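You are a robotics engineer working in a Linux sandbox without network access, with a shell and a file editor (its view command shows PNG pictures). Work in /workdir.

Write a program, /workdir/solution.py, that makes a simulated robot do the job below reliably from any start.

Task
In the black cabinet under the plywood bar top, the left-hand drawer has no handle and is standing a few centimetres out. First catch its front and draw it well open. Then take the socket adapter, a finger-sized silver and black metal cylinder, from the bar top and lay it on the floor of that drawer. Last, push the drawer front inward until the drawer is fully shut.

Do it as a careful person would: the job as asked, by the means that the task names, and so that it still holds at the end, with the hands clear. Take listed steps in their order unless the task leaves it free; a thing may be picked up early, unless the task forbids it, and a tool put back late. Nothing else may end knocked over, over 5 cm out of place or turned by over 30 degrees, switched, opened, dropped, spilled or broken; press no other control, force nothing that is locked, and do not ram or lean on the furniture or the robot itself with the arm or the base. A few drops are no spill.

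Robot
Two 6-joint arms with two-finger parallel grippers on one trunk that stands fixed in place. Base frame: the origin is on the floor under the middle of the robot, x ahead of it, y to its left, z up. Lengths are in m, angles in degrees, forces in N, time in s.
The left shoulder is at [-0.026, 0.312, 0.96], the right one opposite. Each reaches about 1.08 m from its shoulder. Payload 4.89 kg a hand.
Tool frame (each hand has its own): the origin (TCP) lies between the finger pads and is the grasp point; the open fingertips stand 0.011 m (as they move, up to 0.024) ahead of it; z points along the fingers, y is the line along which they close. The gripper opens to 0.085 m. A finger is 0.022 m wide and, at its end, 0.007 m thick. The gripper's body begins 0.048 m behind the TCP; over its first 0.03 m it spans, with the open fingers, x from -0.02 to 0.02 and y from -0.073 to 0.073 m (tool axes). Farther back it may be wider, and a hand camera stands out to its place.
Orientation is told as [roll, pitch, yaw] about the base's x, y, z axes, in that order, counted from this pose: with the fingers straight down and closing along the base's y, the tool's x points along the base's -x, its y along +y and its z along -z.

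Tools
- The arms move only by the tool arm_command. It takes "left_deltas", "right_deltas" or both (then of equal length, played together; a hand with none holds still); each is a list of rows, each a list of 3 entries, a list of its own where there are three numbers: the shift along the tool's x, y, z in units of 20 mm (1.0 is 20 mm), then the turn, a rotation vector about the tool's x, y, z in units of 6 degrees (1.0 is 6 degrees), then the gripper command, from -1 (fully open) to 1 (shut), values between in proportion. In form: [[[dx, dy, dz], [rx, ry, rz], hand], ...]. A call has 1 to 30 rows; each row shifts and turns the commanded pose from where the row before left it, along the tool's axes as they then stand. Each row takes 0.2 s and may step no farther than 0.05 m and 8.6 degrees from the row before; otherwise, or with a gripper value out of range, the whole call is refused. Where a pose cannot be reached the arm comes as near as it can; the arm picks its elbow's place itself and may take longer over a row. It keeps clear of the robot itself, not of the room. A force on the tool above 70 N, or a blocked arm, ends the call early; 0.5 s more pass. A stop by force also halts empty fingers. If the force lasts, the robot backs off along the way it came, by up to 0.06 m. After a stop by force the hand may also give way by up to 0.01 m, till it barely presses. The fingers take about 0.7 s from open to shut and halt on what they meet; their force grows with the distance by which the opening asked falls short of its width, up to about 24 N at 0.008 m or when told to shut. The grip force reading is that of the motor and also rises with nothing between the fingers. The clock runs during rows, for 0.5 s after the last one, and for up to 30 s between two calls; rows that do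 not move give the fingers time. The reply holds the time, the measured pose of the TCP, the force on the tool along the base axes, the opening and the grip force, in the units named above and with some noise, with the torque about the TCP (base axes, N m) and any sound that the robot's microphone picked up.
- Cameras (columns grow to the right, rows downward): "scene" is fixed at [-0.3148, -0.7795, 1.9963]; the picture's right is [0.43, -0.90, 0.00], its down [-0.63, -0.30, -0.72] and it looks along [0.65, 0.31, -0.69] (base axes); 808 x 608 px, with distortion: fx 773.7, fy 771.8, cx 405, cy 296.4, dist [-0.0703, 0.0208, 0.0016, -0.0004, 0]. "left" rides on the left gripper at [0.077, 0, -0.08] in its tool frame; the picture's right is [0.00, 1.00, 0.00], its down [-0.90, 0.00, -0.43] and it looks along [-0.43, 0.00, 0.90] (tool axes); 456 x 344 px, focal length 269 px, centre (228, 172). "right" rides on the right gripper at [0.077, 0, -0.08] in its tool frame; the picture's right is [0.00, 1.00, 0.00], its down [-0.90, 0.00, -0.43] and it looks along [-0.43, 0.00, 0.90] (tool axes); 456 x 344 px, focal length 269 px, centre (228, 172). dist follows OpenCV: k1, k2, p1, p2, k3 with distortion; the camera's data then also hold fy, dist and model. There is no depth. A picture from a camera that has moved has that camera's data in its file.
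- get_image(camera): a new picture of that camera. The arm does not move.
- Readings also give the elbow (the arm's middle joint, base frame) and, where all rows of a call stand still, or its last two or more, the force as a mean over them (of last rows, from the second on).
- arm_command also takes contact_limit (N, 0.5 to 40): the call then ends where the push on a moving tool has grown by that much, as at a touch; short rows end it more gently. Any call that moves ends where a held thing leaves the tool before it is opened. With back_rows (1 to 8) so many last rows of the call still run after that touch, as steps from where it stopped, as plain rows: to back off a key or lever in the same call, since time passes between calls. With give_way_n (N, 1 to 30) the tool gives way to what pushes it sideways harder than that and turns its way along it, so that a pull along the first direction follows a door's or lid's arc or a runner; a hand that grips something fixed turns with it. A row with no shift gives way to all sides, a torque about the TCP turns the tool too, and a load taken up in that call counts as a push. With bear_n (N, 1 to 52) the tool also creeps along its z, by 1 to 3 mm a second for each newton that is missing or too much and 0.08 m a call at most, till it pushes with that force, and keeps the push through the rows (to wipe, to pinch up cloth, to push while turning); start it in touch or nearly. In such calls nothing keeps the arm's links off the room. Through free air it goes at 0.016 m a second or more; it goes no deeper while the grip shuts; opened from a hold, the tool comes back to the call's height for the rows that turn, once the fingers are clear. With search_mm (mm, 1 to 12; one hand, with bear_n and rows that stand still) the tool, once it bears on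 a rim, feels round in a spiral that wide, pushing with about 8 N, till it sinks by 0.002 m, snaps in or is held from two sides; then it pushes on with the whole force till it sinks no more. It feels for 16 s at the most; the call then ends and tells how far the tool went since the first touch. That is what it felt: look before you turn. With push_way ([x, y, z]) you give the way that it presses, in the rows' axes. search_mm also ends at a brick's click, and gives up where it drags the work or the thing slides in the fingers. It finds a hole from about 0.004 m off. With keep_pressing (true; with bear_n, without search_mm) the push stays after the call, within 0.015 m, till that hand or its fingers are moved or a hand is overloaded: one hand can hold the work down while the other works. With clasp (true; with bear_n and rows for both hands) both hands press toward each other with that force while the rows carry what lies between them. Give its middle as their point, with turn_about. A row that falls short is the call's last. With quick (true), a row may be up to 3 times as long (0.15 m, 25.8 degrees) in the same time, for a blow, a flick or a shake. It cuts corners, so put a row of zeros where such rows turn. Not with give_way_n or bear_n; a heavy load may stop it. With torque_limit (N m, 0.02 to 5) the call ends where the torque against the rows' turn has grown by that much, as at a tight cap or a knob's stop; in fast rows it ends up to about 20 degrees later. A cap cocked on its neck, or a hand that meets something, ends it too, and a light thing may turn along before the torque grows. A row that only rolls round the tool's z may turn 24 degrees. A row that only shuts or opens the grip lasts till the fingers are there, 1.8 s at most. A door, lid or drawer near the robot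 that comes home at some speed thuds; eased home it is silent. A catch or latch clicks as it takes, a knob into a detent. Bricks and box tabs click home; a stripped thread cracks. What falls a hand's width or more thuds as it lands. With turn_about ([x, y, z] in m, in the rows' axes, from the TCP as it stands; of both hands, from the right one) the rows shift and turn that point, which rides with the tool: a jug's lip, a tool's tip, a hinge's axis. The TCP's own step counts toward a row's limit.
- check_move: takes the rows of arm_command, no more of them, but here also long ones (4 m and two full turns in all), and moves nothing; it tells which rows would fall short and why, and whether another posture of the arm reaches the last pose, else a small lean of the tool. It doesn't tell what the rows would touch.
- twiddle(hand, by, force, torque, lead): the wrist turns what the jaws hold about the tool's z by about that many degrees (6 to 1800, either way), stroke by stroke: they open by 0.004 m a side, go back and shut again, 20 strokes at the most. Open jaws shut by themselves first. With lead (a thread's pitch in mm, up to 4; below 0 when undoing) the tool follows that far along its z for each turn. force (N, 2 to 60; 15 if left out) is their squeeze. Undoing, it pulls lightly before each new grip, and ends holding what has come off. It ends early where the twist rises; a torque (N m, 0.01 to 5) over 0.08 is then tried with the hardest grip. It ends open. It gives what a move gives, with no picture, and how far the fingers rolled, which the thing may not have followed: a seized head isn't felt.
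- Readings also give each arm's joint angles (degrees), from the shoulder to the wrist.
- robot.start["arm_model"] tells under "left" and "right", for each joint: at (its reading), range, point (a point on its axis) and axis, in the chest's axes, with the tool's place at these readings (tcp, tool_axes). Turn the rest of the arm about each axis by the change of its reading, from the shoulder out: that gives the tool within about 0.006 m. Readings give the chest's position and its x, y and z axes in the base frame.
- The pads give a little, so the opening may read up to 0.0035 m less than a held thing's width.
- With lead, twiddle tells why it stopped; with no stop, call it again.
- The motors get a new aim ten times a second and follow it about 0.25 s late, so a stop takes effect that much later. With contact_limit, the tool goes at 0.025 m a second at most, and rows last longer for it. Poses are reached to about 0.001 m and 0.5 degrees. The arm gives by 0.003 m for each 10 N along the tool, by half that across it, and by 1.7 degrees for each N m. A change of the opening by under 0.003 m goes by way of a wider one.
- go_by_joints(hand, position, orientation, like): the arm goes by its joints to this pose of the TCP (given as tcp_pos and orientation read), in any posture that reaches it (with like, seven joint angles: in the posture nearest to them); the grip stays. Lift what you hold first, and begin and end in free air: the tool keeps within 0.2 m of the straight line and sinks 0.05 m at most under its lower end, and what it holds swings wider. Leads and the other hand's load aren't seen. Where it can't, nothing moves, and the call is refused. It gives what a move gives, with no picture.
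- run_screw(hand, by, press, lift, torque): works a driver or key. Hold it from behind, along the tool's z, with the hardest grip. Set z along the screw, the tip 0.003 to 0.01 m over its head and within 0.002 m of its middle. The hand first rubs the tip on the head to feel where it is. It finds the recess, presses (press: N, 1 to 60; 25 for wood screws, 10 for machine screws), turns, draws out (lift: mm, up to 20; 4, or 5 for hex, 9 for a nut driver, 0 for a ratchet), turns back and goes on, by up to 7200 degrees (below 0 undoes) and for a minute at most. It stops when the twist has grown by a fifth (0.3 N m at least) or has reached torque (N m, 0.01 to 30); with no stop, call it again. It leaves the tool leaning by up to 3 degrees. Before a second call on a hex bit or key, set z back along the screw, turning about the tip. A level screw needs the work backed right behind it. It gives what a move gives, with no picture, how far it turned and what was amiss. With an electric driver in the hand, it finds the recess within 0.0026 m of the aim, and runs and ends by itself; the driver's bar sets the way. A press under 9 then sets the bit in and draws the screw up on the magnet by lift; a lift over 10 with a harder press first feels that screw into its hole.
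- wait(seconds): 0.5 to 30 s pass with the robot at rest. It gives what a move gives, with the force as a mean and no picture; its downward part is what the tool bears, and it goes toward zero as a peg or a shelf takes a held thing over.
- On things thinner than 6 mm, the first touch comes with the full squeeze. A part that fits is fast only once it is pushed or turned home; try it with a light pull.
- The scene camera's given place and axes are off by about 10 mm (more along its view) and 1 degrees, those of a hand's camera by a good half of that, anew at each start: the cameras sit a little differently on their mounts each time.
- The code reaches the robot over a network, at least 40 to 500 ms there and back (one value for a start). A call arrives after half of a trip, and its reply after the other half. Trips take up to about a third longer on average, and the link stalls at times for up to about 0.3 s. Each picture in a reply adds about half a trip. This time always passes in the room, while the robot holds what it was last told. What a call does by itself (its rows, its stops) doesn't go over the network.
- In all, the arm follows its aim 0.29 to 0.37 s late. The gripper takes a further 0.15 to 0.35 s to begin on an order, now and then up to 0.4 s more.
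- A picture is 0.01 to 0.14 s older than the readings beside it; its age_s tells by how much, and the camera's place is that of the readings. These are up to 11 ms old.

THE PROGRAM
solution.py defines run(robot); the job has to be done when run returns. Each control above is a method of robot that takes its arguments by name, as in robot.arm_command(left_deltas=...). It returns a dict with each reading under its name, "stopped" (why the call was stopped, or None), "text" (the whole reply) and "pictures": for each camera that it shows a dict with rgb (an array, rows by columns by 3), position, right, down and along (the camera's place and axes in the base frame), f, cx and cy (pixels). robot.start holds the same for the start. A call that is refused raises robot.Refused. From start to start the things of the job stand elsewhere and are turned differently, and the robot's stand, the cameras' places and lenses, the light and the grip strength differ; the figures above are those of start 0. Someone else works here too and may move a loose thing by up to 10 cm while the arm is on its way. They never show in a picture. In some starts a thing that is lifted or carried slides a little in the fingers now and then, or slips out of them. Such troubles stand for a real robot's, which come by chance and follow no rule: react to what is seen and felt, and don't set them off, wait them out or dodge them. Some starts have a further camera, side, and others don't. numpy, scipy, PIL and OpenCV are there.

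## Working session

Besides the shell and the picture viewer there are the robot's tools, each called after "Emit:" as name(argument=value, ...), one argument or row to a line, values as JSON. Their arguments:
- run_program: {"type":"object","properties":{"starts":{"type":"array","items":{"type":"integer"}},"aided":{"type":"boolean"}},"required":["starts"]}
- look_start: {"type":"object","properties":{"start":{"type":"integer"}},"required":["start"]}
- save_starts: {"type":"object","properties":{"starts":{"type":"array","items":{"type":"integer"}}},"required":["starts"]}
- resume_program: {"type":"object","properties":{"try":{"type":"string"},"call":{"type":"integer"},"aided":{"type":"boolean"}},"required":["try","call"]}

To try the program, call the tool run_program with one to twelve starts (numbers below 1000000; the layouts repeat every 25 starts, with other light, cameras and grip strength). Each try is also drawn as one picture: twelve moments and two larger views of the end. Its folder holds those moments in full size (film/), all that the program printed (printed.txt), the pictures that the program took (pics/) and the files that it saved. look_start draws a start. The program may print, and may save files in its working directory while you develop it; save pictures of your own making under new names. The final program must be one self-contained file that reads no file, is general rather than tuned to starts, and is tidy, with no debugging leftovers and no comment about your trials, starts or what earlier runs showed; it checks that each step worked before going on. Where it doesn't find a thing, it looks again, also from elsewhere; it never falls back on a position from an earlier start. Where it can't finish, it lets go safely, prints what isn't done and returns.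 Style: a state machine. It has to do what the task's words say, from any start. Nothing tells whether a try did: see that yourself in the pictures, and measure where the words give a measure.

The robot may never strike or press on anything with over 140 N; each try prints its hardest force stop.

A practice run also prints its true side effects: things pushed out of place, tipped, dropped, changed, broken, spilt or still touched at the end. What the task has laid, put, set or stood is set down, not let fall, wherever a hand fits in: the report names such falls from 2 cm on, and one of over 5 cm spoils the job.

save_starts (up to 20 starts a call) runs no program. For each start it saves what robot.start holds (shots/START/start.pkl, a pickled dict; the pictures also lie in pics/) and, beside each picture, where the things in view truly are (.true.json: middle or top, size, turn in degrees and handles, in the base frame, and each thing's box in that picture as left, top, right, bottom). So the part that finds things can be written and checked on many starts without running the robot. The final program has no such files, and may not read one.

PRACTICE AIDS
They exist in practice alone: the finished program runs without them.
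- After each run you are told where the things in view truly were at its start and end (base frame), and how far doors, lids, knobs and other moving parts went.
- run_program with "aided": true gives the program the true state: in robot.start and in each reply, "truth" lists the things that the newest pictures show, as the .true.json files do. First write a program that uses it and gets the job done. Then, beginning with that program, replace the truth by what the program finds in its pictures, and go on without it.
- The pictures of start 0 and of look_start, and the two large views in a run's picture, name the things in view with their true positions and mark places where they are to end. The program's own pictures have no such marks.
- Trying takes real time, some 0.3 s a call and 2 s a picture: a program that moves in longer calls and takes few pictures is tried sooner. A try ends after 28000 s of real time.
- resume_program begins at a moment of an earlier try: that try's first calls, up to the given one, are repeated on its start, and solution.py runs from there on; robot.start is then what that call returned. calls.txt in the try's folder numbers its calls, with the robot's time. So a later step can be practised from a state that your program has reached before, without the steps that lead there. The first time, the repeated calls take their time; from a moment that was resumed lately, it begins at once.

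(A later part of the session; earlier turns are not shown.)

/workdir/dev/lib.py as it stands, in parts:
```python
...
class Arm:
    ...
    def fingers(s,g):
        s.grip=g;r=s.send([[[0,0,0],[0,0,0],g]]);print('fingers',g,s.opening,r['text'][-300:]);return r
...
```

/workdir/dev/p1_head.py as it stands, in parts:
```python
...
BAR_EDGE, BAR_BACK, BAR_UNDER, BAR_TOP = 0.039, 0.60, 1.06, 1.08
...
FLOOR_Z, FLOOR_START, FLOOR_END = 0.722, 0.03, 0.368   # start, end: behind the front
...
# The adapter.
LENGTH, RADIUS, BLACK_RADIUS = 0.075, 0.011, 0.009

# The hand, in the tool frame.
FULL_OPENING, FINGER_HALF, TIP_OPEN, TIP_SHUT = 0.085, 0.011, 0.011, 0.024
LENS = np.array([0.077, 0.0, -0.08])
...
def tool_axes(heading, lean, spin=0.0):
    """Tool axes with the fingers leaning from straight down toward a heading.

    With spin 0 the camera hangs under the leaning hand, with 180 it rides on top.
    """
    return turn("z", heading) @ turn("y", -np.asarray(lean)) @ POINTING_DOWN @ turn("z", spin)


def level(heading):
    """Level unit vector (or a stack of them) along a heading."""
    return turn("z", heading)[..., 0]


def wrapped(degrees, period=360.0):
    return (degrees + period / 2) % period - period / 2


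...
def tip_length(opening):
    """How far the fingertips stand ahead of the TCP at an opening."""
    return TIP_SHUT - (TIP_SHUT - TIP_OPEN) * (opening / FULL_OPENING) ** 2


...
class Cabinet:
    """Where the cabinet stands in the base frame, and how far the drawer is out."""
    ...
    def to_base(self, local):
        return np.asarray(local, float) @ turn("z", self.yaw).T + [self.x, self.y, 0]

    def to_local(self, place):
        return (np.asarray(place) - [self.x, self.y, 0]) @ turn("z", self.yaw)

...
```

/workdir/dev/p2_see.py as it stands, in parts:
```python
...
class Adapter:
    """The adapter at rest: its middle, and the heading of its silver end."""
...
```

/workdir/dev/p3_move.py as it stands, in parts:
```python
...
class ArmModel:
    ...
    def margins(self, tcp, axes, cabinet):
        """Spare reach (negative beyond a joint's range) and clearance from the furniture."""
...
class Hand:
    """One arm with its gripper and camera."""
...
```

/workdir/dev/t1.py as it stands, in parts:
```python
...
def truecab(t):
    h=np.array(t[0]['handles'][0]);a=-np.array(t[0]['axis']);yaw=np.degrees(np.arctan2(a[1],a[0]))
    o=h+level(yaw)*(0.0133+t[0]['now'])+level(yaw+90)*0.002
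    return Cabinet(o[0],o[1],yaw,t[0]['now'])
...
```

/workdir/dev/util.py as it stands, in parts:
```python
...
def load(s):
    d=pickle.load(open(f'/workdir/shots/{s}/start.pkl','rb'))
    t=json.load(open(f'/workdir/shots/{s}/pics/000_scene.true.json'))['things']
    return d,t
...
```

```bash
cd /workdir && cat dev/p2_see.py
```

```text
# ---------------------------------------------------------------- seeing

class View:
    """A hand camera's picture, its place corrected by the mount's shift and turn."""

    def __init__(self, picture, mount):
        axes = np.column_stack([picture["right"], picture["down"], picture["along"]])
        self.position = np.asarray(picture["position"]) + axes @ mount[:3]
        self.axes = axes @ Rotation.from_rotvec(mount[3:]).as_matrix()
        self.f = picture["f"]
        self.centre = np.array([picture["cx"], picture["cy"]]) - 0.5
        self.rgb = np.ascontiguousarray(picture["rgb"], np.uint8)
        self.shade = np.log(self.rgb.mean(2) + 15).astype(np.float32)
        self.clear = self._beside_fingers()

    def _beside_fingers(self):
        """Mask of the pixels that the open fingers can't cover."""
        mask = np.ones(self.shade.shape, np.uint8)
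        outline = np.array([[0.9, 0.7], [0.9, 0.38], [0.5, 0.1], [0.28, 0.1],
                            [0.25, 0.38], [0.37, 0.7]])
        for side in (-1, 1):
            cv2.fillPoly(mask, [np.int32(self.centre + self.f * outline * [side, 1])], 0)
        return mask > 0

    def project(self, places):
        seen = (places - self.position) @ self.axes
        return self.centre + self.f * seen[..., :2] / np.maximum(seen[..., 2:], 1e-4)

    def on_plane(self, pixels, height):
        """Where the rays through the pixels meet a level plane."""
        flat = (np.asarray(pixels, float) - self.centre) / self.f
        rays = points(flat[..., 0], flat[..., 1], 1) @ self.axes.T
        run = (height - self.position[2]) / np.minimum(rays[..., 2:], -1e-4)
        return self.position + rays * run

    def sample(self, places, image=None):
        """The image's values at base-frame points, NaN where they are not seen."""
        image = np.where(self.clear, self.shade if image is None else image, np.nan)
        pixels = self.project(places)
        return ndimage.map_coordinates(image, [pixels[..., 1], pixels[..., 0]],
                                       order=1, cval=np.nan)


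def finger_outline():
    """Tool-frame points on the open fingertips' outline, and the outline's direction."""
    places, directions = [], []
    for side in (-1, 1):
        corners = np.array([[0.0095, 0.0502, 0.0032], [0.0095, 0.0502, 0.0092],
                            [0.0095, 0.0421, 0.0092], [-0.0095, 0.0421, 0.0092],
                            [-0.0095, 0.0421, -0.02]]) * [1, side, 1]
        for a, b in zip(corners, corners[1:]):
            for share in np.linspace(0.2, 0.8, 5):
                places.append(a + share * (b - a))
                directions.append(side * (a - b))
    return np.array(places), np.array(directions)


def fit_mount(view):
    """The camera's shift and turn on its mount, from the fingers against a light ground."""
    outline, direction = finger_outline()
    grey = ndimage.gaussian_filter(view.rgb.mean(2), 0.7)

    def pixels(places, shift, rotation=np.eye(3)):
        seen = ((places - LENS) @ LENS_AXES - shift) @ rotation
        return view.centre + view.f * seen[..., :2] / seen[..., 2:]

    def grey_at(at):
        return ndimage.map_coordinates(grey, [at[..., 1], at[..., 0]], order=1, mode="nearest")

    along = pixels(outline + 0.01 * direction, 0) - pixels(outline, 0)
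    outward = along[:, ::-1] * [1, -1] / np.linalg.norm(along, axis=1, keepdims=True)
    shifts = grid(*[np.arange(-0.015, 0.0151, 0.001)] * 3)
    at = pixels(outline, shifts[:, None])
    contrast = (grey_at(at + 2.5 * outward) - grey_at(at - 2.5 * outward)).mean(1)
    at = at[contrast.argmax()]

    offsets = np.arange(-5, 5.01, 0.1)
    across = at[:, None] + offsets[:, None] * outward[:, None]
    step = grey_at(across + outward[:, None]) - grey_at(across - outward[:, None])
    weight = np.maximum(step - 0.8 * step.max(1, keepdims=True), 1e-9)
    edge = at + outward * (weight @ offsets / weight.sum(1))[:, None]

    def misses(mount):
        model = pixels(outline, mount[:3], Rotation.from_rotvec(mount[3:]).as_matrix())
        return np.r_[((model - edge) * outward).sum(1), mount[:3] / 0.008, mount[3:] / 0.008]

    fit = least_squares(misses, np.r_[shifts[contrast.argmax()], 0, 0, 0],
                        loss="soft_l1", x_scale=0.01)
    good = (np.abs(fit.fun[:len(edge)]) < 1) & (step.max(1) > 25)
    return fit.x if good.mean() > 0.8 else None


def contrast_at(views, poses, groups):
    """For each pose (x, y, yaw): how much lighter each group's light points are than its dark."""
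    rotations = turn("z", poses[:, 2]).transpose(0, 2, 1)
    origins = points(poses[:, :1], poses[:, 1:2], 0)
    scores = []
    for light, dark in groups:
        light, dark = (p.reshape(-1, 3) @ rotations + origins for p in (light, dark))
        steps = np.hstack([np.clip(v.sample(light) - v.sample(dark), -0.8, 0.8) for v in views])
        seen = np.isfinite(steps).sum(1)
        scores.append(np.nansum(steps, 1) / np.maximum(seen, 0.3 * light.shape[1]))
    return np.array(scores)


def edge_pairs(line, toward_light, width):
    offsets = np.multiply.outer([0.3 * width, 0.6 * width, width], toward_light)[:, None]
    return line + offsets, line - offsets


def refine_cabinet(views, cabinet):
    """Fit the counter's lip and left end. None if they don't show near the given pose."""
    lip = points(LIP_X, np.arange(-0.6, 0.245, 0.015), LIP_Z)
    end = points(np.arange(-0.02, 0.13, 0.01), COUNTER_LEFT, COUNTER_TOP - 0.003)
    pose = np.array([cabinet.x, cabinet.y, cabinet.yaw])
    for reach, width in ((0.05, 0.014), (0.008, 0.005)):
        span = np.linspace(-reach, reach, 25)
        for group, moves in ((edge_pairs(lip, [1, 0, 0], width), grid(span, [0], span * 120)),
                             (edge_pairs(end, [0, -1, 0], width), grid([0], span * 1.5, [0]))):
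            poses = pose + moves @ turn("z", pose[2]).T
            score = contrast_at(views, poses, [group])[0]
            if score.max() < 0.3:
                return None
            pose = poses[score.argmax()]
    return Cabinet(*pose, cabinet.opening)


def guess_cabinet(views):
    """Search the room ahead for a light counter over a black front, with a free left end."""
    y = np.linspace(-0.6, 0.2, 14)
    x = np.linspace(0.0, 0.12, 4)
    z = np.linspace(0.2, 0.5, 4)
    groups = [(points(LIP_X + 0.02, y, COUNTER_TOP), points(np.where(y > -0.2, -0.08, -0.02), y, 0.8)),
              (points(-0.07, y, 0.1), points(-0.02, y, 0.25)),
              (points(x, COUNTER_LEFT - 0.03, COUNTER_TOP), points(x, COUNTER_LEFT + 0.03, COUNTER_TOP)),
              (points(-0.02, 0.3, z), points(-0.02, 0.17, z))]
    lines = grid(np.arange(0.4, 1.21, 0.015), np.arange(-0.7, 0.71, 0.1), np.arange(-90, 91, 3))

    def as_poses(rows):
        return rows[:, :1] * level(rows[:, 2]) + rows[:, 1:2] * level(rows[:, 2] + 90) + rows * UP

    best = lines[np.argsort(-contrast_at(views, as_poses(lines), groups[:2]).sum(0))[:600]]
    poses = as_poses((best[:, None] + grid([0], np.arange(-0.1, 0.11, 0.02), [0])).reshape(-1, 3))
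    score = np.array([1, 1, 1, 0.5]) @ contrast_at(views, poses, groups)
    return Cabinet(*poses[score.argmax()]) if score.max() > 1.5 else None


def measure_opening(view, cabinet):
    """How far the drawer is out, from where light wood shows behind the black front.

    The camera has to stand nearer to the robot than the front. None if no wood shows.
    """
    lip = cabinet.to_base([LIP_X, 0, LIP_Z])
    last = cabinet.to_local(view.on_plane(view.project(lip), FRONT_TOP))[0]
    x = np.arange(cabinet.to_local(view.position)[0], last - 0.004, 0.001)
    strip = cabinet.to_base(points(x[:, None], np.linspace(-0.13, 0.13, 53), FRONT_TOP))
    red, _, blue = np.moveaxis(view.rgb.astype(np.float32), 2, 0)
    wood = view.sample(strip, np.log(np.maximum(red + 2 * np.minimum(red - blue, 0), 0) + 15))
    wood = np.array([np.percentile(row[np.isfinite(row)], 70) if np.isfinite(row).sum() > 10
                     else np.nan for row in wood])
    steps = np.nan_to_num([np.percentile(wood[i + 2:i + 12], 20) - np.median(wood[i - 24:i - 1])
                           for i in range(24, len(x) - 11)])
    if not len(steps) or steps.max() < 0.35:
        return None
    first = np.flatnonzero(steps > max(0.35, 0.6 * steps.max()))[0] + 24
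    rise = np.nan_to_num(wood[first + 1:first + 13] - wood[first - 3:first + 9])
    return -x[first - 1 + rise.argmax()]


@dataclass
class Adapter:
    """The adapter at rest: its middle, and the heading of its silver end."""
    middle: np.ndarray
    heading: float

    @property
    def ground(self):
        return self.middle[2] - RADIUS

    def outline(self):
        along, across = level(self.heading), level(self.heading + 90)
        angle = np.linspace(0, 2 * np.pi, 16, endpoint=False)[:, None]
        ring = np.cos(angle) * across + np.sin(angle) * UP
        rings = ((LENGTH / 2, RADIUS), (0, RADIUS), (-LENGTH / 2, BLACK_RADIUS))
        return self.middle + np.vstack([at * along + radius * ring for at, radius in rings])


def fit_adapter(view, blob, ground):
    """Fit the adapter's shape to a blob of pixels. Gives it and the misfit in m."""
    pixels = np.argwhere(blob)[:, ::-1].astype(float)
    flat = view.on_plane(pixels, ground + RADIUS)
    middle = flat.mean(0)
    scale = (middle - view.position) @ view.axes[:, 2] / view.f
    directions = level(np.arange(0, 360, 11.25))[:, :2].T
    extent = (pixels @ directions).max(0) + 0.3

    def placed(pose):
        return Adapter(np.array([pose[0], pose[1], ground + RADIUS]), pose[2])

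    def misses(pose):
        return scale * ((view.project(placed(pose).outline()) @ directions).max(0) - extent)

    first = min(([*middle[:2], h] for h in range(0, 180, 10)),
                key=lambda pose: np.abs(misses(pose)).sum())
    line = middle + np.linspace(0.008, 0.03, 12)[:, None] * level(first[2])
    if np.nansum(view.sample(line) - view.sample(2 * middle - line)) < 0:
        first[2] += 180
    fit = least_squares(misses, first, x_scale=[0.001, 0.001, 1], loss="soft_l1", f_scale=0.002)
    return placed(fit.x), np.sqrt(np.mean(fit.fun ** 2))


def find_adapter(view, ground, is_open_ground):
    """The adapter on a plain level surface; is_open_ground tells where that surface shows."""
    rows, columns = np.indices(view.shade.shape)
    region = view.clear & is_open_ground(view.on_plane(np.dstack([columns, rows]), ground))
    if region.sum() < 2000:
        return None
    filled = np.where(region[..., None], view.rgb, np.median(view.rgb[region], 0)).astype(np.uint8)
    change = np.log((cv2.medianBlur(filled, 121) + 10.0) / (filled + 10.0))
    dark = change.mean(2)
    bluish = ndimage.uniform_filter(change[..., 0] - change[..., 2], 2)
    marked = ndimage.binary_closing((dark > 0.35) | (bluish > 0.13), np.ones((3, 3)))
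    labels, count = ndimage.label(marked, np.ones((3, 3)))
    best, least = None, 0.004
    for label in range(1, count + 1):
        blob = labels == label
        if blob.sum() < 60 or np.percentile(dark[blob], 80) < 0.7:
            continue
        adapter, misfit = fit_adapter(view, blob, ground)
        if misfit < least:
            best, least = adapter, misfit
    return best


class FloorMap:
    """The drawer's floor seen from above: how far each place is from what lies there."""
    CELL = 0.002

    def __init__(self, view, cabinet):
        self.cabinet = cabinet
        self.x = np.arange(FLOOR_START, FLOOR_END + 0.03, self.CELL) - cabinet.opening
        self.y = np.arange(-WALL_INNER + 0.006, WALL_INNER - 0.006, self.CELL)
        shade = view.sample(cabinet.to_base(points(self.x[:, None], self.y, FLOOR_Z + 0.005)))
        seen = np.isfinite(shade)
        shade = np.where(seen, shade, np.median(shade[seen]))
        wood = ndimage.grey_closing(shade, size=(21, 21))
        free = seen & (shade > wood - 0.45) & (wood > np.median(shade) - 0.8)
        self.room = ndimage.distance_transform_edt(np.pad(free, 1))[1:-1, 1:-1] * self.CELL

    def room_at(self, places):
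        local = self.cabinet.to_local(places)
        cells = [(local[..., 0] - self.x[0]) / self.CELL, (local[..., 1] - self.y[0]) / self.CELL]
        return ndimage.map_coordinates(self.room, cells, order=1)

    def spots(self):
        """Places for the adapter, lengthwise in the drawer, and the room round it and the fingers."""
        x = self.x[self.x < FLOOR_END - self.cabinet.opening - LENGTH / 2]
        middles = grid(x[::2], self.y[::3], [FLOOR_Z + RADIUS])
        footprint = np.vstack([grid(np.linspace(-LENGTH / 2, LENGTH / 2, 12), [-RADIUS, RADIUS], [0]),
                               grid(np.linspace(-0.014, 0.014, 4), [-0.026, -0.018, 0.018, 0.026], [0])])
        room = self.room_at(self.cabinet.to_base(middles[:, None] + footprint)).min(1)
        return self.cabinet.to_base(middles), room
```

```bash
cd /workdir && cat dev/p3_move.py && cat dev/lib.py dev/ex3.py dev/util.py dev/mont.py
```

```text
# ---------------------------------------------------------------- moving

class ArmModel:
    """Inverse kinematics of one arm (elbow up), worked out in the left arm's mirror image."""

    def __init__(self, side, start):
        model = start["arm_model"][side]
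        at, axes = np.array(model["point"]), np.array(model["axis"])
        self.hand = 1 if side == "left" else -1
        self.mirror = np.diag([1.0, self.hand, 1.0])
        self.base = at[0] + start["chest position"]
        self.upper = np.linalg.norm(np.cross(at[3] - at[1], axes[1]))
        self.fore = np.linalg.norm(np.cross(at[4] - at[3], axes[1]))
        self.aside = abs((at[5] - at[0]) @ axes[1])
        self.link = abs((at[6] - at[5]) @ axes[5])
        self.tool = abs((np.array(model["tcp"]) - at[5]) @ axes[6])
        self.limits = np.delete(np.array(model["range"]), 2, 0)

    def solve(self, tcp, axes):
        """For stacks of poses: joint angles, spare reach, and spheres that cover the arm."""
        place, tool = (tcp - self.base) @ self.mirror, self.mirror @ axes @ self.mirror
        ahead = tool[..., 2]
        wrist = place - self.tool * ahead
        span = np.maximum(np.hypot(wrist[:, 0], wrist[:, 1]), self.aside)
        heading = np.degrees(np.arctan2(wrist[:, 1], wrist[:, 0]) + np.arcsin(self.aside / span))
        forward, outward = level(heading), level(heading + 90)
        link = np.cross(ahead, outward)
        link /= np.linalg.norm(link, axis=1, keepdims=True)
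        knuckle = wrist - self.link * link
        fore_end = knuckle + self.aside * outward
        distance = np.linalg.norm(fore_end, axis=1)
        bend = np.arccos(np.clip((distance ** 2 - self.upper ** 2 - self.fore ** 2)
                                 / (2 * self.upper * self.fore), -1, 1))
        lean = (np.arctan2((fore_end * forward).sum(1), fore_end[:, 2])
                - np.arctan2(self.fore * np.sin(bend), self.upper + self.fore * np.cos(bend)))
        joints = np.degrees(np.column_stack([
            -np.radians(heading), lean, bend,
            lean + bend + np.arctan2(link[:, 2], (link * forward).sum(1)),
            np.arccos(-(ahead * outward).sum(1)),
            np.arctan2(-(link * tool[..., 1]).sum(1), -(link * tool[..., 0]).sum(1))]))
        elbow = self.upper * (np.sin(lean)[:, None] * forward + np.cos(lean)[:, None] * UP)
        links = [elbow + share * (fore_end - elbow) for share in np.linspace(0.3, 1, 6)]
        links += [fore_end + 0.03 * outward, fore_end - 0.06 * outward, knuckle,
                  knuckle - 0.02 * link, wrist - 0.02 * ahead]
        links += [place - back * ahead for back in (0.12, 0.16, 0.2)]
        hand = np.array([[0, -0.053, -0.066], [0, 0, -0.066], [0, 0.053, -0.066],
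                         LENS - 0.0125 * LENS_AXES[:, 2]])
        centres = np.concatenate([np.stack(links, 1) @ self.mirror + self.base,
                                  tcp[:, None] + hand @ axes.transpose(0, 2, 1)], 1)
        radii = np.r_[[0.044] * len(links), [0.021] * len(hand)]
        return joints, self.upper + self.fore - distance, centres, radii

    def margins(self, tcp, axes, cabinet):
        """Spare reach (negative beyond a joint's range) and clearance from the furniture."""
        tcp, axes = np.reshape(tcp, (-1, 3)), np.reshape(axes, (-1, 3, 3))
        axes = np.broadcast_to(axes, (len(tcp), 3, 3))
        joints, spare, centres, radii = self.solve(tcp, axes)
        in_range = ((joints[:, [0, 1, 3, 4, 5]] > self.limits[[0, 1, 3, 4, 5], 0] + 6)
                    & (joints[:, [0, 1, 3, 4, 5]] < self.limits[[0, 1, 3, 4, 5], 1] - 6)).all(1)
        in_range &= (joints[:, 2] < self.limits[2, 1] - 6) & (np.abs(joints[:, 4] - 90) < 60)
        return np.where(in_range, spare, -1), (cabinet.clearance(centres) - radii).min(1)

    def roll(self, tcp, axes):
        """The last joint's angle at a pose, as a turn about the tool's z."""
        return -self.hand * self.solve(tcp[None], axes[None])[0][0, 5]


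class Hand:
    """One arm with its gripper and camera."""

    def __init__(self, robot, side):
        self.robot, self.side = robot, side
        self.model = ArmModel(side, robot.start)
        self.grip = -1.0
        self.mount = None
        self.parked = False
        self._read(robot.start)

    def _read(self, reply):
        self.tcp = np.array(reply[f"{self.side}_tcp_pos"])
        angles = reply[f"{self.side}_orientation"]
        self.axes = Rotation.from_euler("xyz", angles, degrees=True).as_matrix() @ POINTING_DOWN
        self.opening = reply[f"{self.side}_opening"]

    def _send(self, rows, **options):
        """Play rows; False if they were stopped."""
        for first in range(0, len(rows), 30):
            reply = self.robot.arm_command(
                **{f"{self.side}_deltas": rows[first:first + 30]}, **options)
            self._read(reply)
            if reply["stopped"]:
                return False
        return True

    def _still(self, count):
        return [[[0, 0, 0], [0, 0, 0], self.grip]] * count

    def move(self, *poses, speed=0.2, touch=None):
        """Go straight through poses (place, axes). False if the way ended early.

        With touch, the way ends where the push on the hand has grown by so many N.
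        """
        tcp, axes, rows = self.tcp, self.axes, []
        for place, target in poses:
            swing = Rotation.from_matrix(axes.T @ target).as_rotvec(degrees=True)
            count = int(max(np.linalg.norm(place - tcp) / (0.2 * speed),
                            np.linalg.norm(swing) / 8)) + 1
            for _ in range(count):
                shift = (place - tcp) / count @ axes
                rows.append([(shift / 0.02).tolist(), (swing / count / 6).tolist(), self.grip])
                axes = axes @ Rotation.from_rotvec(swing / count, degrees=True).as_matrix()
            tcp = place
        self.parked = False
        if not self._send(rows + self._still(2), **({"contact_limit": touch} if touch else {})):
            return False
        skew = np.degrees(Rotation.from_matrix(self.axes.T @ axes).magnitude())
        return np.linalg.norm(self.tcp - tcp) < 0.012 and skew < 4

    def swing_to(self, place, axes):
        """Poses on the straight way to a pose that turn the last joint within its range."""
        roll = self.model.roll(place, axes) - self.model.roll(self.tcp, self.axes)
        rest = Rotation.from_matrix(self.axes.T @ axes @ turn("z", -roll)).as_rotvec()
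        shares = np.linspace(0, 1, int(abs(roll) // 100) + 2)[1:]
        return [(self.tcp + share * (place - self.tcp),
                 self.axes @ Rotation.from_rotvec(share * rest).as_matrix() @ turn("z", share * roll))
                for share in shares]

    def set_opening(self, opening):
        self.grip = float(np.clip(1 - 2 * opening / FULL_OPENING, -1, 1))
        self._send(self._still(1))
        self._send(self._still(2))

    def look(self):
        picture = self.robot.get_image(camera=self.side)["pictures"][self.side]
        return View(picture, np.zeros(6) if self.mount is None else self.mount)


import numpy as np, cv2, pickle, os, time
from scipy.spatial.transform import Rotation as Rot
np.set_printoptions(precision=4,suppress=True,linewidth=160)
DOWN=np.diag([-1.,1.,-1.])
def rot(axis,deg):
    a=np.array(axis,float);return Rot.from_rotvec(a/np.linalg.norm(a)*np.radians(deg)).as_matrix()
def ori(o): return Rot.from_euler('xyz',o,degrees=True).as_matrix()@DOWN
def toolR(az,tilt,spin=0):
    """fingers lean by tilt toward azimuth az; spin 0: camera below, 180: camera above"""
    return rot([0,0,1],az)@rot([0,1,0],-tilt)@DOWN@rot([0,0,1],spin)
class Arm:
    def __init__(s,robot,side):
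        s.robot=robot;s.side=side;s.grip=-1.;s.note(robot.start)
    def note(s,r):
        s.r=r;s.p=np.array(r[s.side+'_tcp_pos']);s.R=ori(r[s.side+'_orientation'])
        s.f=np.array(r[s.side+'_ft_force']);s.opening=r[s.side+'_opening'];s.q=np.array(r[s.side+'_joint angles'])
    def rows(s,way,step=0.04,turn=8.):
        p,R=s.p,s.R;out=[]
        for p1,R1 in way:
            p1=np.array(p1,float);R1=R if R1 is None else R1
            rv=Rot.from_matrix(R.T@R1).as_rotvec()
            n=max(1,int(np.ceil(max(np.linalg.norm(p1-p)/step,np.degrees(np.linalg.norm(rv))/turn))))
            dp=(p1-p)/n;dR=Rot.from_rotvec(rv/n).as_matrix()
            for i in range(n):
                out.append([(R.T@dp/0.02).tolist(),(np.degrees(rv/n)/6).tolist(),s.grip]);R=R@dR
            p=p1
        return out
    def send(s,rows,**kw):
        for i in range(0,len(rows),30):
            r=s.robot.arm_command(**{s.side+'_deltas':rows[i:i+30]},**kw);s.note(r)
            if r['stopped']: break
        return r
    def go(s,*way,step=0.04,turn=8.,**kw):
        r=s.send(s.rows(way,step,turn)+[[[0,0,0],[0,0,0],s.grip]]*3,**kw)
        print(s.side,'go',np.array(way[-1][0]),'->',s.p,'dR %.1f'%(0 if way[-1][1] is None else np.degrees(Rot.from_matrix(s.R.T@way[-1][1]).magnitude())),'F',s.f,'q',s.q,'open',s.opening,'t',r['time_s'],r['stopped'],list(r.get('pictures',{})))
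        return r
    def fingers(s,g):
        s.grip=g;r=s.send([[[0,0,0],[0,0,0],g]]);print('fingers',g,s.opening,r['text'][-300:]);return r
    def look(s):
        r=s.robot.get_image(camera=s.side);s.truth=r.get("truth");return r['pictures'][s.side]
def run(robot):
    t=robot.start['truth']
    h=np.array(t[0]['handles'][0]);h[2]=0
    ad=np.array(t[1]['centre'])
    sd='left' if h[1]>0 else 'right';sg=1 if sd=='left' else -1
    L=Arm(robot,sd);Rr=Arm(robot,'right' if sg>0 else 'left')
    log=[]
    def shot(a,p,R):
        r=a.go((p,R));pic=a.look();log.append((a.side,a.p,a.R,a.q,pic))
        return r
    Rr.go(([0.3,-0.5*sg,1.3],None))
    shot(L,h+[0.08,0,1.25],toolR(0,20))
    shot(L,h+[-0.1,0.1,1.2],toolR(0,0))
    shot(L,h+[-0.1,0.1,1.1],toolR(40,0))
    shot(L,h+[-0.1,0.1,1.05],toolR(-40,0))
    shot(L,h+[-0.05,0.1,1.05],toolR(0,10,80))
    shot(L,h+[-0.05,0.1,1.05],toolR(0,10,-80))
    shot(L,h+[-0.2,0.1,1.05],toolR(0,30))
    shot(L,h+[-0.12,0.1,0.95],toolR(0,45))
    shot(L,h+[-0.1,0.1,0.86],toolR(0,50))
    shot(L,h+[-0.03,0.1,1.0],toolR(0,10))
    R=toolR(0,30,90*sg);a=R[:,2];n=np.array([np.cos(np.pi/6),0,np.sin(np.pi/6)])
    edge=h+[0.012,0,0.853]
    tcp=edge+n*(0.008-0.0425)-a*0.011
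    shot(L,tcp-a*0.06,R)
    r=L.go((tcp+a*0.012,R),contact_limit=4)
    L.look();robot.get_image(camera='scene')
    if r['stopped']: 
        L.go((tcp-a*0.06,R));pickle.dump(log,open('log.pkl','wb'));return
    p=L.p.copy()
    for d in (0.02,0.04,0.1,0.2,0.29):
        r=L.go((p-[d,0,0],R),step=0.01);print(r['truth'][0] if r['truth'] else None)
    L.look()
    L.go((L.p+[0.008,0,0],R),(L.p+[0.008,0,0]-a*0.08,R))
    shot(L,h+[-0.16,0,1.05],toolR(0,0));print(L.truth)
    shot(L,h+[-0.13,0,0.95],toolR(0,-15))
    shot(L,h+[-0.1,0,1.05],toolR(0,-15))
    shot(L,h+[-0.13,0,0.88],toolR(0,0))
    robot.get_image(camera='scene')
    pickle.dump(log,open('log.pkl','wb'))
import pickle,json,numpy as np,cv2
np.set_printoptions(precision=4,suppress=True,linewidth=160)
def load(s):
    d=pickle.load(open(f'/workdir/shots/{s}/start.pkl','rb'))
    t=json.load(open(f'/workdir/shots/{s}/pics/000_scene.true.json'))['things']
    return d,t
def ray(c,u,v):
    K=np.array([[c['f'],0,c['cx']],[0,c.get('fy',c['f']),c['cy']],[0,0,1.]])
    x,y=cv2.undistortPoints(np.array([[[u,v]]],float),K,np.array(c.get('dist',[0,0,0,0,0]),float)).ravel()
    d=np.array(c['right'])*x+np.array(c['down'])*y+np.array(c['along'])
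    return np.array(c['position'],float),d/np.linalg.norm(d)
def tri(rays):
    A=np.zeros((3,3));b=np.zeros(3)
    for o,d in rays:
        M=np.eye(3)-np.outer(d,d);A+=M;b+=M@o
    p=np.linalg.solve(A,b)
    return p,[round(float(np.linalg.norm(np.cross(p-o,d))),4) for o,d in rays]
def loadpic(path):
    c=json.load(open(path[:-4]+'.json'))
    for k in ('position','right','down','along'): c[k]=np.array(c[k])
    c['rgb']=cv2.imread(path)[:,:,::-1].copy()
    return c
def proj(c,P):
    P=np.asarray(P,float);Q=P-c['position'];z=Q@c['along']
    x=Q@c['right']/z;y=Q@c['down']/z
    if 'dist' in c:
        k1,k2,p1,p2,k3=c['dist'];r2=x*x+y*y;g=1+k1*r2+k2*r2*r2+k3*r2**3
        x,y=x*g+2*p1*x*y+p2*(r2+2*x*x),y*g+p1*(r2+2*y*y)+2*p2*x*y
    return c['cx']+c['f']*x,c['cy']+c.get('fy',c['f'])*y,z
import sys,cv2,numpy as np,glob
def mont(files,out,cols=3,scale=1.3,gamma=1.0,label=True):
    ims=[]
    for f in files:
        im=cv2.imread(f) if isinstance(f,str) else f
        im=cv2.resize(im,(int(456*scale),int(344*scale)),interpolation=cv2.INTER_CUBIC if scale>1 else cv2.INTER_AREA)
        im=(255*(im/255.)**gamma).astype(np.uint8)
        if label and isinstance(f,str): cv2.putText(im,f.split('/')[1][:14]+' '+f.split('/')[-1][:9],(5,18),0,0.55,(0,255,0),2)
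        ims.append(im)
    while len(ims)%cols: ims.append(np.zeros_like(ims[0]))
    cv2.imwrite(out,np.vstack([np.hstack(ims[i:i+cols]) for i in range(0,len(ims),cols)]))
if __name__=='__main__':
    mont(sys.argv[4:],'/workdir/pics/m.png',int(sys.argv[1]),float(sys.argv[2]),float(sys.argv[3]))
```

```bash
cd /workdir && cat dev/t1.py dev/t2.py; ls runs/*; cat shots/3/pics/000_scene.true.json | head -c 2500
```

```text
import sys,time;sys.path.insert(0,'/workdir/dev')
from util import load
exec(open('dev/p1_head.py').read()+open('dev/p2_see.py').read())
import pickle;DBG=1
def truecab(t):
    h=np.array(t[0]['handles'][0]);a=-np.array(t[0]['axis']);yaw=np.degrees(np.arctan2(a[1],a[0]))
    o=h+level(yaw)*(0.0133+t[0]['now'])+level(yaw+90)*0.002
    return Cabinet(o[0],o[1],yaw,t[0]['now'])
if __name__=='__main__':
  for s in range(25):
    d,t=load(s);T=truecab(t);t0=time.time()
    vs=[View(d['pictures'][k],np.zeros(6)) for k in ('left','right')]
    c=find_cabinet(vs)
    if c is None: print(s,None);continue
    print(s,(T.to_local([c.x,c.y,0])*1e3).round(0)[:2],round(c.yaw-T.yaw,1),[measure_opening(v,c) and round(measure_opening(v,c),3) for v in vs],round(time.time()-t0,1))
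  for r in ('006_start3','006_start5'):
    log=pickle.load(open(f'runs/{r}/log.pkl','rb'))
    m=fit_mount(View(log[0][4],np.zeros(6)));print(m[:3]*1e3,np.degrees(m[3:]))
    T=truecab(load(int(r[-1]))[1])
    for i in (1,2,3,6,9):
        v=View(log[i][4],m);c=refine_cabinet([v],T)
        print(i,c and ((T.to_local([c.x,c.y,0])*1e3).round(1)[:2],round(c.yaw-T.yaw,1),measure_opening(v,c)))
import sys,time;sys.path.insert(0,'/workdir/dev')
from util import load,loadpic
from t1 import truecab
exec(open('dev/p1_head.py').read()+open('dev/p2_see.py').read()+open('dev/p3_move.py').read())
import pickle
np.set_printoptions(precision=3,suppress=True,linewidth=150)
for r in ('006_start3','006_start5'):
    log=pickle.load(open(f'runs/{r}/log.pkl','rb'));d,t=load(int(r[-1]))
    M=ArmModel(log[0][0],d);print(M.upper,M.fore,M.aside,M.link,M.tool)
    q=M.solve(np.array([l[1] for l in log]),np.array([l[2] for l in log]))[0]
    print(np.abs(q-np.delete(np.array([l[3] for l in log]),2,1)).max(0))
    m=fit_mount(View(log[0][4],np.zeros(6)));T=Cabinet(**truecab(t).__dict__)
    def onbar(p): x=T.to_local(p)[...,0];return (x>BAR_EDGE+0.008)&(x<BAR_BACK)
    t0=time.time();a=find_adapter(View(log[0][4],m),BAR_TOP,onbar);print(a,t[1]['centre'],t[1]['yaw'],time.time()-t0)
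    T.opening=0.339
    F=FloorMap(View(log[13][4],m),T);P,room=F.spots();k=np.argsort(-room)[:5];print(T.to_local(P[k]),room[k])
    cv2.imwrite('pics/z.png',cv2.resize(np.clip(F.room*8000,0,255).astype(np.uint8),None,fx=3,fy=3))
    if r[-1]=='3':
        for f in ('025','027','030'):
            print(find_adapter(View(loadpic(f'runs/004_start3/pics/{f}_left.png'),m),BAR_TOP,onbar))
runs/003_start3:
calls.txt
film
film.png
pics
printed.txt
solution.py

runs/004_start3:
calls.txt
film
film.png
log.pkl
pics
printed.txt
solution.py

runs/005_start3:
calls.txt
film
film.png
log.pkl
pics
printed.txt
solution.py

runs/006_start3:
calls.txt
film
film.png
log.pkl
pics
printed.txt
solution.py

runs/006_start5:
calls.txt
film
film.png
log.pkl
pics
printed.txt
solution.py
{"time_s": 0.0, "things": [{"name": "far black cabinet left drawer", "centre": [0.877, 0.134, 0.749], "handles": [[0.695, 0.132, 0.695]], "moves": "slides", "axis": [-1.0, 0.0, 0.0], "now": 0.06, "shut_open": [0.0, 0.36], "box": [228, 262, 401, 331]}, {"name": "socket adapter", "centre": [0.941, 0.237, 1.091], "size": [0.075, 0.022, 0.022], "yaw": -132.0, "tilt": 0, "foot_top_z": [1.08, 1.102], "box": [250, 130, 277, 147]}, {"name": "far black cabinet left drawer floor", "top": [0.907, 0.132, 0.722], "size": [0.321, 0.34], "yaw": -90.0}]}
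```

View /workdir/start0/pics/000_scene.png

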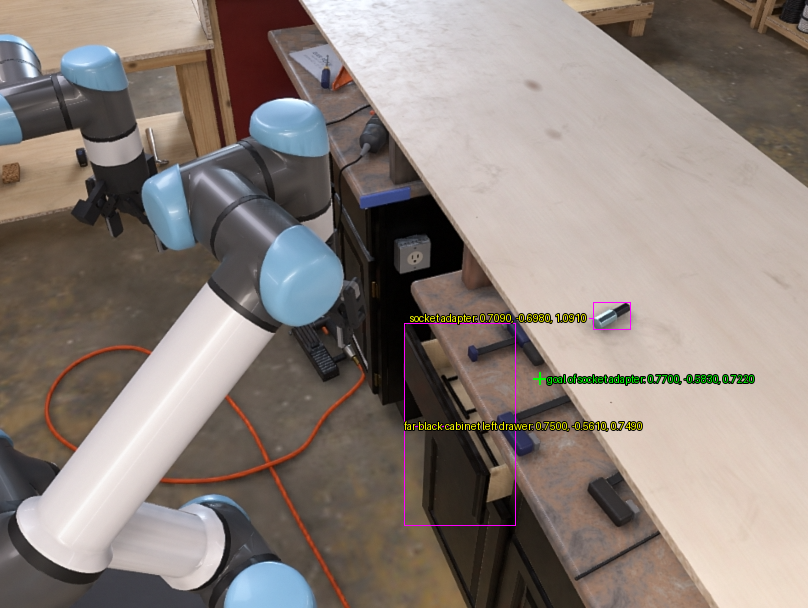

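View /workdir/runs/006_start5/film.png

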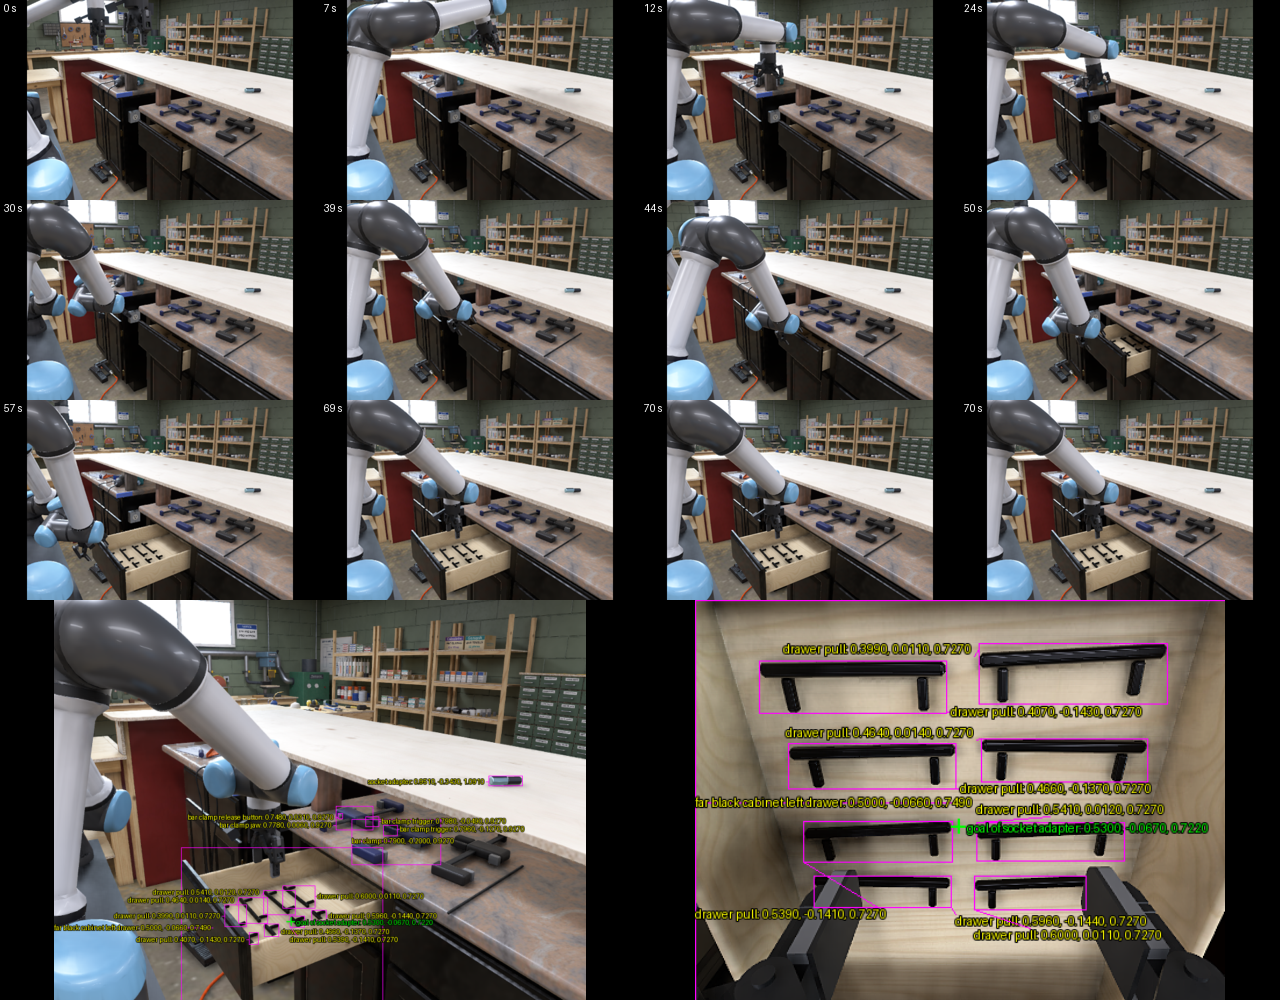

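```bash
cd /workdir && cat > dev/p4_plan.py <<'EOF'
# ---------------------------------------------------------------- grasp planning

@dataclass
class Grasp:
    """A way to take the adapter and to set it down again, level all the way."""
    hand: Hand
    lean: float
    spin: float
    width: float          # of the adapter between the fingers
    source: np.ndarray    # the point of its axis that is gripped ...
    heading: float
    target: np.ndarray    # ... and where that point is set down
    target_heading: float

    def pose(self, point, heading, back=0.0):
        """The pose that has the point between the fingertips, drawn back along the fingers."""
        axes = tool_axes(heading, self.lean, self.spin)
        slope = np.radians(self.lean)
        ahead = tip_length(self.width) + (FINGER_HALF * np.sin(slope) + 0.002 - RADIUS) / np.cos(slope)
        return point - (ahead + back) * axes[:, 2], axes

    def at_source(self, back=0.0):
        return self.pose(self.source, self.heading, back)

    def at_target(self, back=0.0):
        return self.pose(self.target, self.target_heading, back)

    def glide(self, start, end):
        """Poses from one point to another that turn from the first heading to the last."""
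        model = self.hand.model
        roll = (model.roll(*self.pose(end, self.target_heading))
                - model.roll(*self.pose(start, self.heading)))
        swing = wrapped(self.target_heading - self.heading + roll) - roll
        return [self.pose(start + share * (end - start), self.heading + share * swing)
                for share in np.linspace(0, 1, 7)]

    def way(self, cabinet):
        """Poses from just over the source to just before the target, low over the bar top."""
        source, target = cabinet.to_local(self.source), cabinet.to_local(self.target)
        height = BAR_TOP + RADIUS + CARRY_LIFT
        lifted = np.r_[self.source[:2], height]
        if target[2] > BAR_TOP:
            return self.glide(lifted, np.r_[self.target[:2], height])
        entry = self.at_target(ENTRY)
        if source[2] < BAR_TOP:
            return [self.at_source(ENTRY), entry, self.at_target(0.03)]
        edge = cabinet.to_base([BAR_EDGE + 0.06, target[1], height])
        beyond = cabinet.to_base([cabinet.to_local(entry[0])[0], target[1], height])
        return self.glide(lifted, edge) + [self.pose(beyond, self.target_heading),
                                           entry, self.at_target(0.03)]

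    def margin(self, cabinet):
        """The least room left, in reach and round the arm, on the whole way."""
        poses = [self.at_source(HOVER), self.at_source(), *self.way(cabinet), self.at_target()]
        spare, clearance = self.hand.model.margins(*map(np.array, zip(*poses)), cabinet)
        return min(spare.min() - 0.012, clearance.min() - 0.008)


def best_grasp(costed, cabinet):
    """Of (cost, grasp) pairs the workable one that is cheapest, given its margin."""
    best, least = None, np.inf
    for cost, grasp in sorted(costed, key=lambda pair: pair[0]):
        if cost >= least:
            break
        margin = grasp.margin(cabinet)
        cost += 400 * max(0.02 - margin, 0)
        if margin > 0 and cost < least:
            best, least = grasp, cost
    return best


def grasps_to_lay(hands, adapter, spot, cabinet):
    """Grips across the silver half, leaning so that the hand can reach under the counter."""
    source = adapter.middle + GRIP_OFFSET * level(adapter.heading)
    for hand, (sign, flip), lean in itertools.product(hands, ((1, 0), (-1, 180)), range(26, 39, 3)):
        target = spot + sign * GRIP_OFFSET * level(cabinet.yaw)
        yield (abs(lean - 30) / 3 + 2 * (hand is not hands[0]),
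               Grasp(hand, lean, 0, 2 * RADIUS, source, adapter.heading + flip, target, cabinet.yaw))


def grasps_to_fetch(hands, adapter, cabinet):
    """Far-reaching grips that bring the adapter to the near side of the bar top."""
    skews = [(skew, 2 * RADIUS) for skew in range(-40, 41, 10)] + [(90, LENGTH)]
    for hand, (skew, width), flip, lean, spin in itertools.product(
            hands, skews, (0, 180), range(0, 61, 6), (0, 180)):
        side = np.clip(cabinet.to_local(hand.model.base)[1], -0.15, 0.15)
        target = cabinet.to_base([BAR_EDGE + 0.08, side, BAR_TOP + RADIUS])
        outward = np.degrees(np.arctan2(*(target - hand.model.base)[1::-1]))
        endwise = width == LENGTH
        source = adapter.middle + (0 if endwise else GRIP_OFFSET) * level(adapter.heading)
        heading = adapter.heading + flip + skew
        if endwise:
            outward += np.copysign(70, wrapped(heading - outward))
        yield (min(abs(skew), 50) / 4 + lean / 8 + 2 * (hand is not hands[0]),
               Grasp(hand, lean, spin, width, source, heading, target, outward))


EOF
python3 - <<'EOF'
import re
s=open('dev/p1_head.py').read()
if 'GRIP_OFFSET' not in s:
    s=s.replace("""LENGTH, RADIUS, BLACK_RADIUS = 0.075, 0.011, 0.009
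""","""LENGTH, RADIUS, BLACK_RADIUS = 0.075, 0.011, 0.009
GRIP_OFFSET = 0.01                          # from its middle toward the silver end
HOVER, CARRY_LIFT, ENTRY = 0.09, 0.025, 0.25   # over it, over the bar top, into the drawer
""")
    open('dev/p1_head.py','w').write(s)
EOF
cat > dev/t3.py <<'EOF'
import sys,time;sys.path.insert(0,'/workdir/dev')
from util import load
from t1 import truecab
exec(''.join(open(f'dev/{p}.py').read() for p in ('p1_head','p2_see','p3_move','p4_plan')))
class R: pass
for s in range(25):
    d,t=load(s);T=Cabinet(**truecab(t).__dict__);T.opening=0.35
    r=R();r.start=d
    hands=[Hand(r,'left'),Hand(r,'right')]
    if T.y<0: hands=hands[::-1]
    a=[x for x in t if 'adapter' in x['name']]
    if not a: print(s,'no adapter in view');continue
    ad=Adapter(np.array(a[0]['centre']),a[0]['yaw'])
    spot=T.to_base([-0.038,0.065,FLOOR_Z+RADIUS]);t0=time.time()
    g=best_grasp(grasps_to_lay(hands,ad,spot,T),T);kind='lay'
    if g is None: g=best_grasp(grasps_to_fetch(hands,ad,T),T);kind='FETCH'
    print(s,np.round([T.x,T.y],2),hands[0].side,T.to_local(ad.middle).round(2)[:2],round(ad.heading),kind,g and (g.hand.side,g.lean,g.spin,g.width,round(wrapped(g.heading-ad.heading,180)),round(wrapped(g.heading)),round(g.margin(T),3)),round(time.time()-t0,2))
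print(hands[0].model.limits)
EOF
python3 dev/t3.py
```

```text
0 [ 0.67 -0.48] right [ 0.18 -0.13] -30 lay ('right', 32, 0, 0.022, 0, -30, np.float64(0.014)) 0.09
1 [0.77 0.08] left [0.2 0. ] 85 FETCH ('left', 36, 0, 0.075, -90, -5, np.float64(0.015)) 4.08
2 [0.72 0.13] left [ 0.16 -0.11] 75 FETCH ('right', 36, 0, 0.022, -10, 65, np.float64(0.016)) 1.68
3 [0.77 0.13] left [0.17 0.1 ] -132 FETCH ('left', 36, 0, 0.022, -10, 38, np.float64(0.024)) 0.82
4 [0.87 0.13] left [ 0.12 -0.1 ] 33 FETCH ('left', 54, 0, 0.022, -30, 3, np.float64(0.019)) 2.64
5 [ 0.67 -0.06] right [ 0.28 -0.28] -27 lay ('right', 32, 0, 0.022, 0, -27, np.float64(0.014)) 0.08
6 [ 0.72 -0.12] right [ 0.31 -0.18] -80 FETCH ('right', 36, 0, 0.075, -90, 10, np.float64(0.011)) 4.63
7 [0.72 0.08] left [0.28 0.08] -179 lay ('left', 35, 0, 0.022, 0, 1, np.float64(0.009)) 0.1
8 [0.77 0.03] left [ 0.24 -0.14] 33 FETCH ('right', 42, 0, 0.022, 0, 33, np.float64(0.001)) 2.53
9 [0.72 0.08] left [0.32 0.17] 66 FETCH ('left', 48, 180, 0.075, -90, -24, np.float64(0.035)) 3.28
10 [0.77 0.18] left [ 0.26 -0.01] 173 FETCH ('left', 42, 0, 0.022, 0, -7, np.float64(0.01)) 1.82
11 [0.72 0.18] left [ 0.09 -0.11] -58 lay ('left', 32, 0, 0.022, 0, -58, np.float64(0.014)) 0.09
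12 [ 0.77 -0.07] right [0.2  0.09] 75 FETCH None 4.19
13 [0.77 0.13] left [0.23 0.01] 165 lay ('left', 35, 0, 0.022, 0, -15, np.float64(0.009)) 0.07
14 [ 0.72 -0.02] right [ 0.27 -0.16] -105 FETCH ('right', 42, 0, 0.022, -20, 55, np.float64(0.01)) 3.41
15 [ 0.72 -0.22] right [0.27 0.1 ] 32 lay ('right', 38, 0, 0.022, 0, 32, np.float64(0.006)) 0.12
16 [0.77 0.08] left [0.1  0.21] 124 lay ('left', 29, 0, 0.022, 0, -56, np.float64(0.014)) 0.09
17 [ 0.77 -0.06] right [ 0.24 -0.06] -45 FETCH ('right', 54, 180, 0.075, -90, 45, np.float64(0.029)) 4.64
18 [0.82 0.13] left [0.21 0.02] -133 FETCH ('left', 60, 180, 0.075, -90, -43, np.float64(0.019)) 3.28
19 [0.72 0.18] left [0.32 0.04] -83 FETCH ('left', 42, 0, 0.075, -90, 7, np.float64(0.003)) 5.02
20 [0.77 0.13] left [ 0.16 -0.18] -70 FETCH ('left', 42, 0, 0.022, 20, -50, np.float64(0.005)) 4.17
21 [0.72 0.13] left [ 0.23 -0.03] -74 FETCH ('left', 42, 0, 0.022, 10, -64, np.float64(0.01)) 2.69
22 [0.72 0.08] left [0.25 0.12] -110 FETCH ('left', 30, 0, 0.075, -90, -20, np.float64(0.025)) 4.0
23 [ 0.77 -0.16] right [0.25 0.03] 148 FETCH ('right', 42, 0, 0.022, 30, -2, np.float64(0.009)) 3.01
24 [ 0.67 -0.06] right [ 0.32 -0.09] 93 FETCH ('right', 36, 0, 0.075, -90, 3, np.float64(0.016)) 4.54
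[[-170.  170.]
 [ -95.  112.]
 [   2.  164.]
 [ -66.  273.]
 [-170.  170.]
 [-175.  175.]]
```

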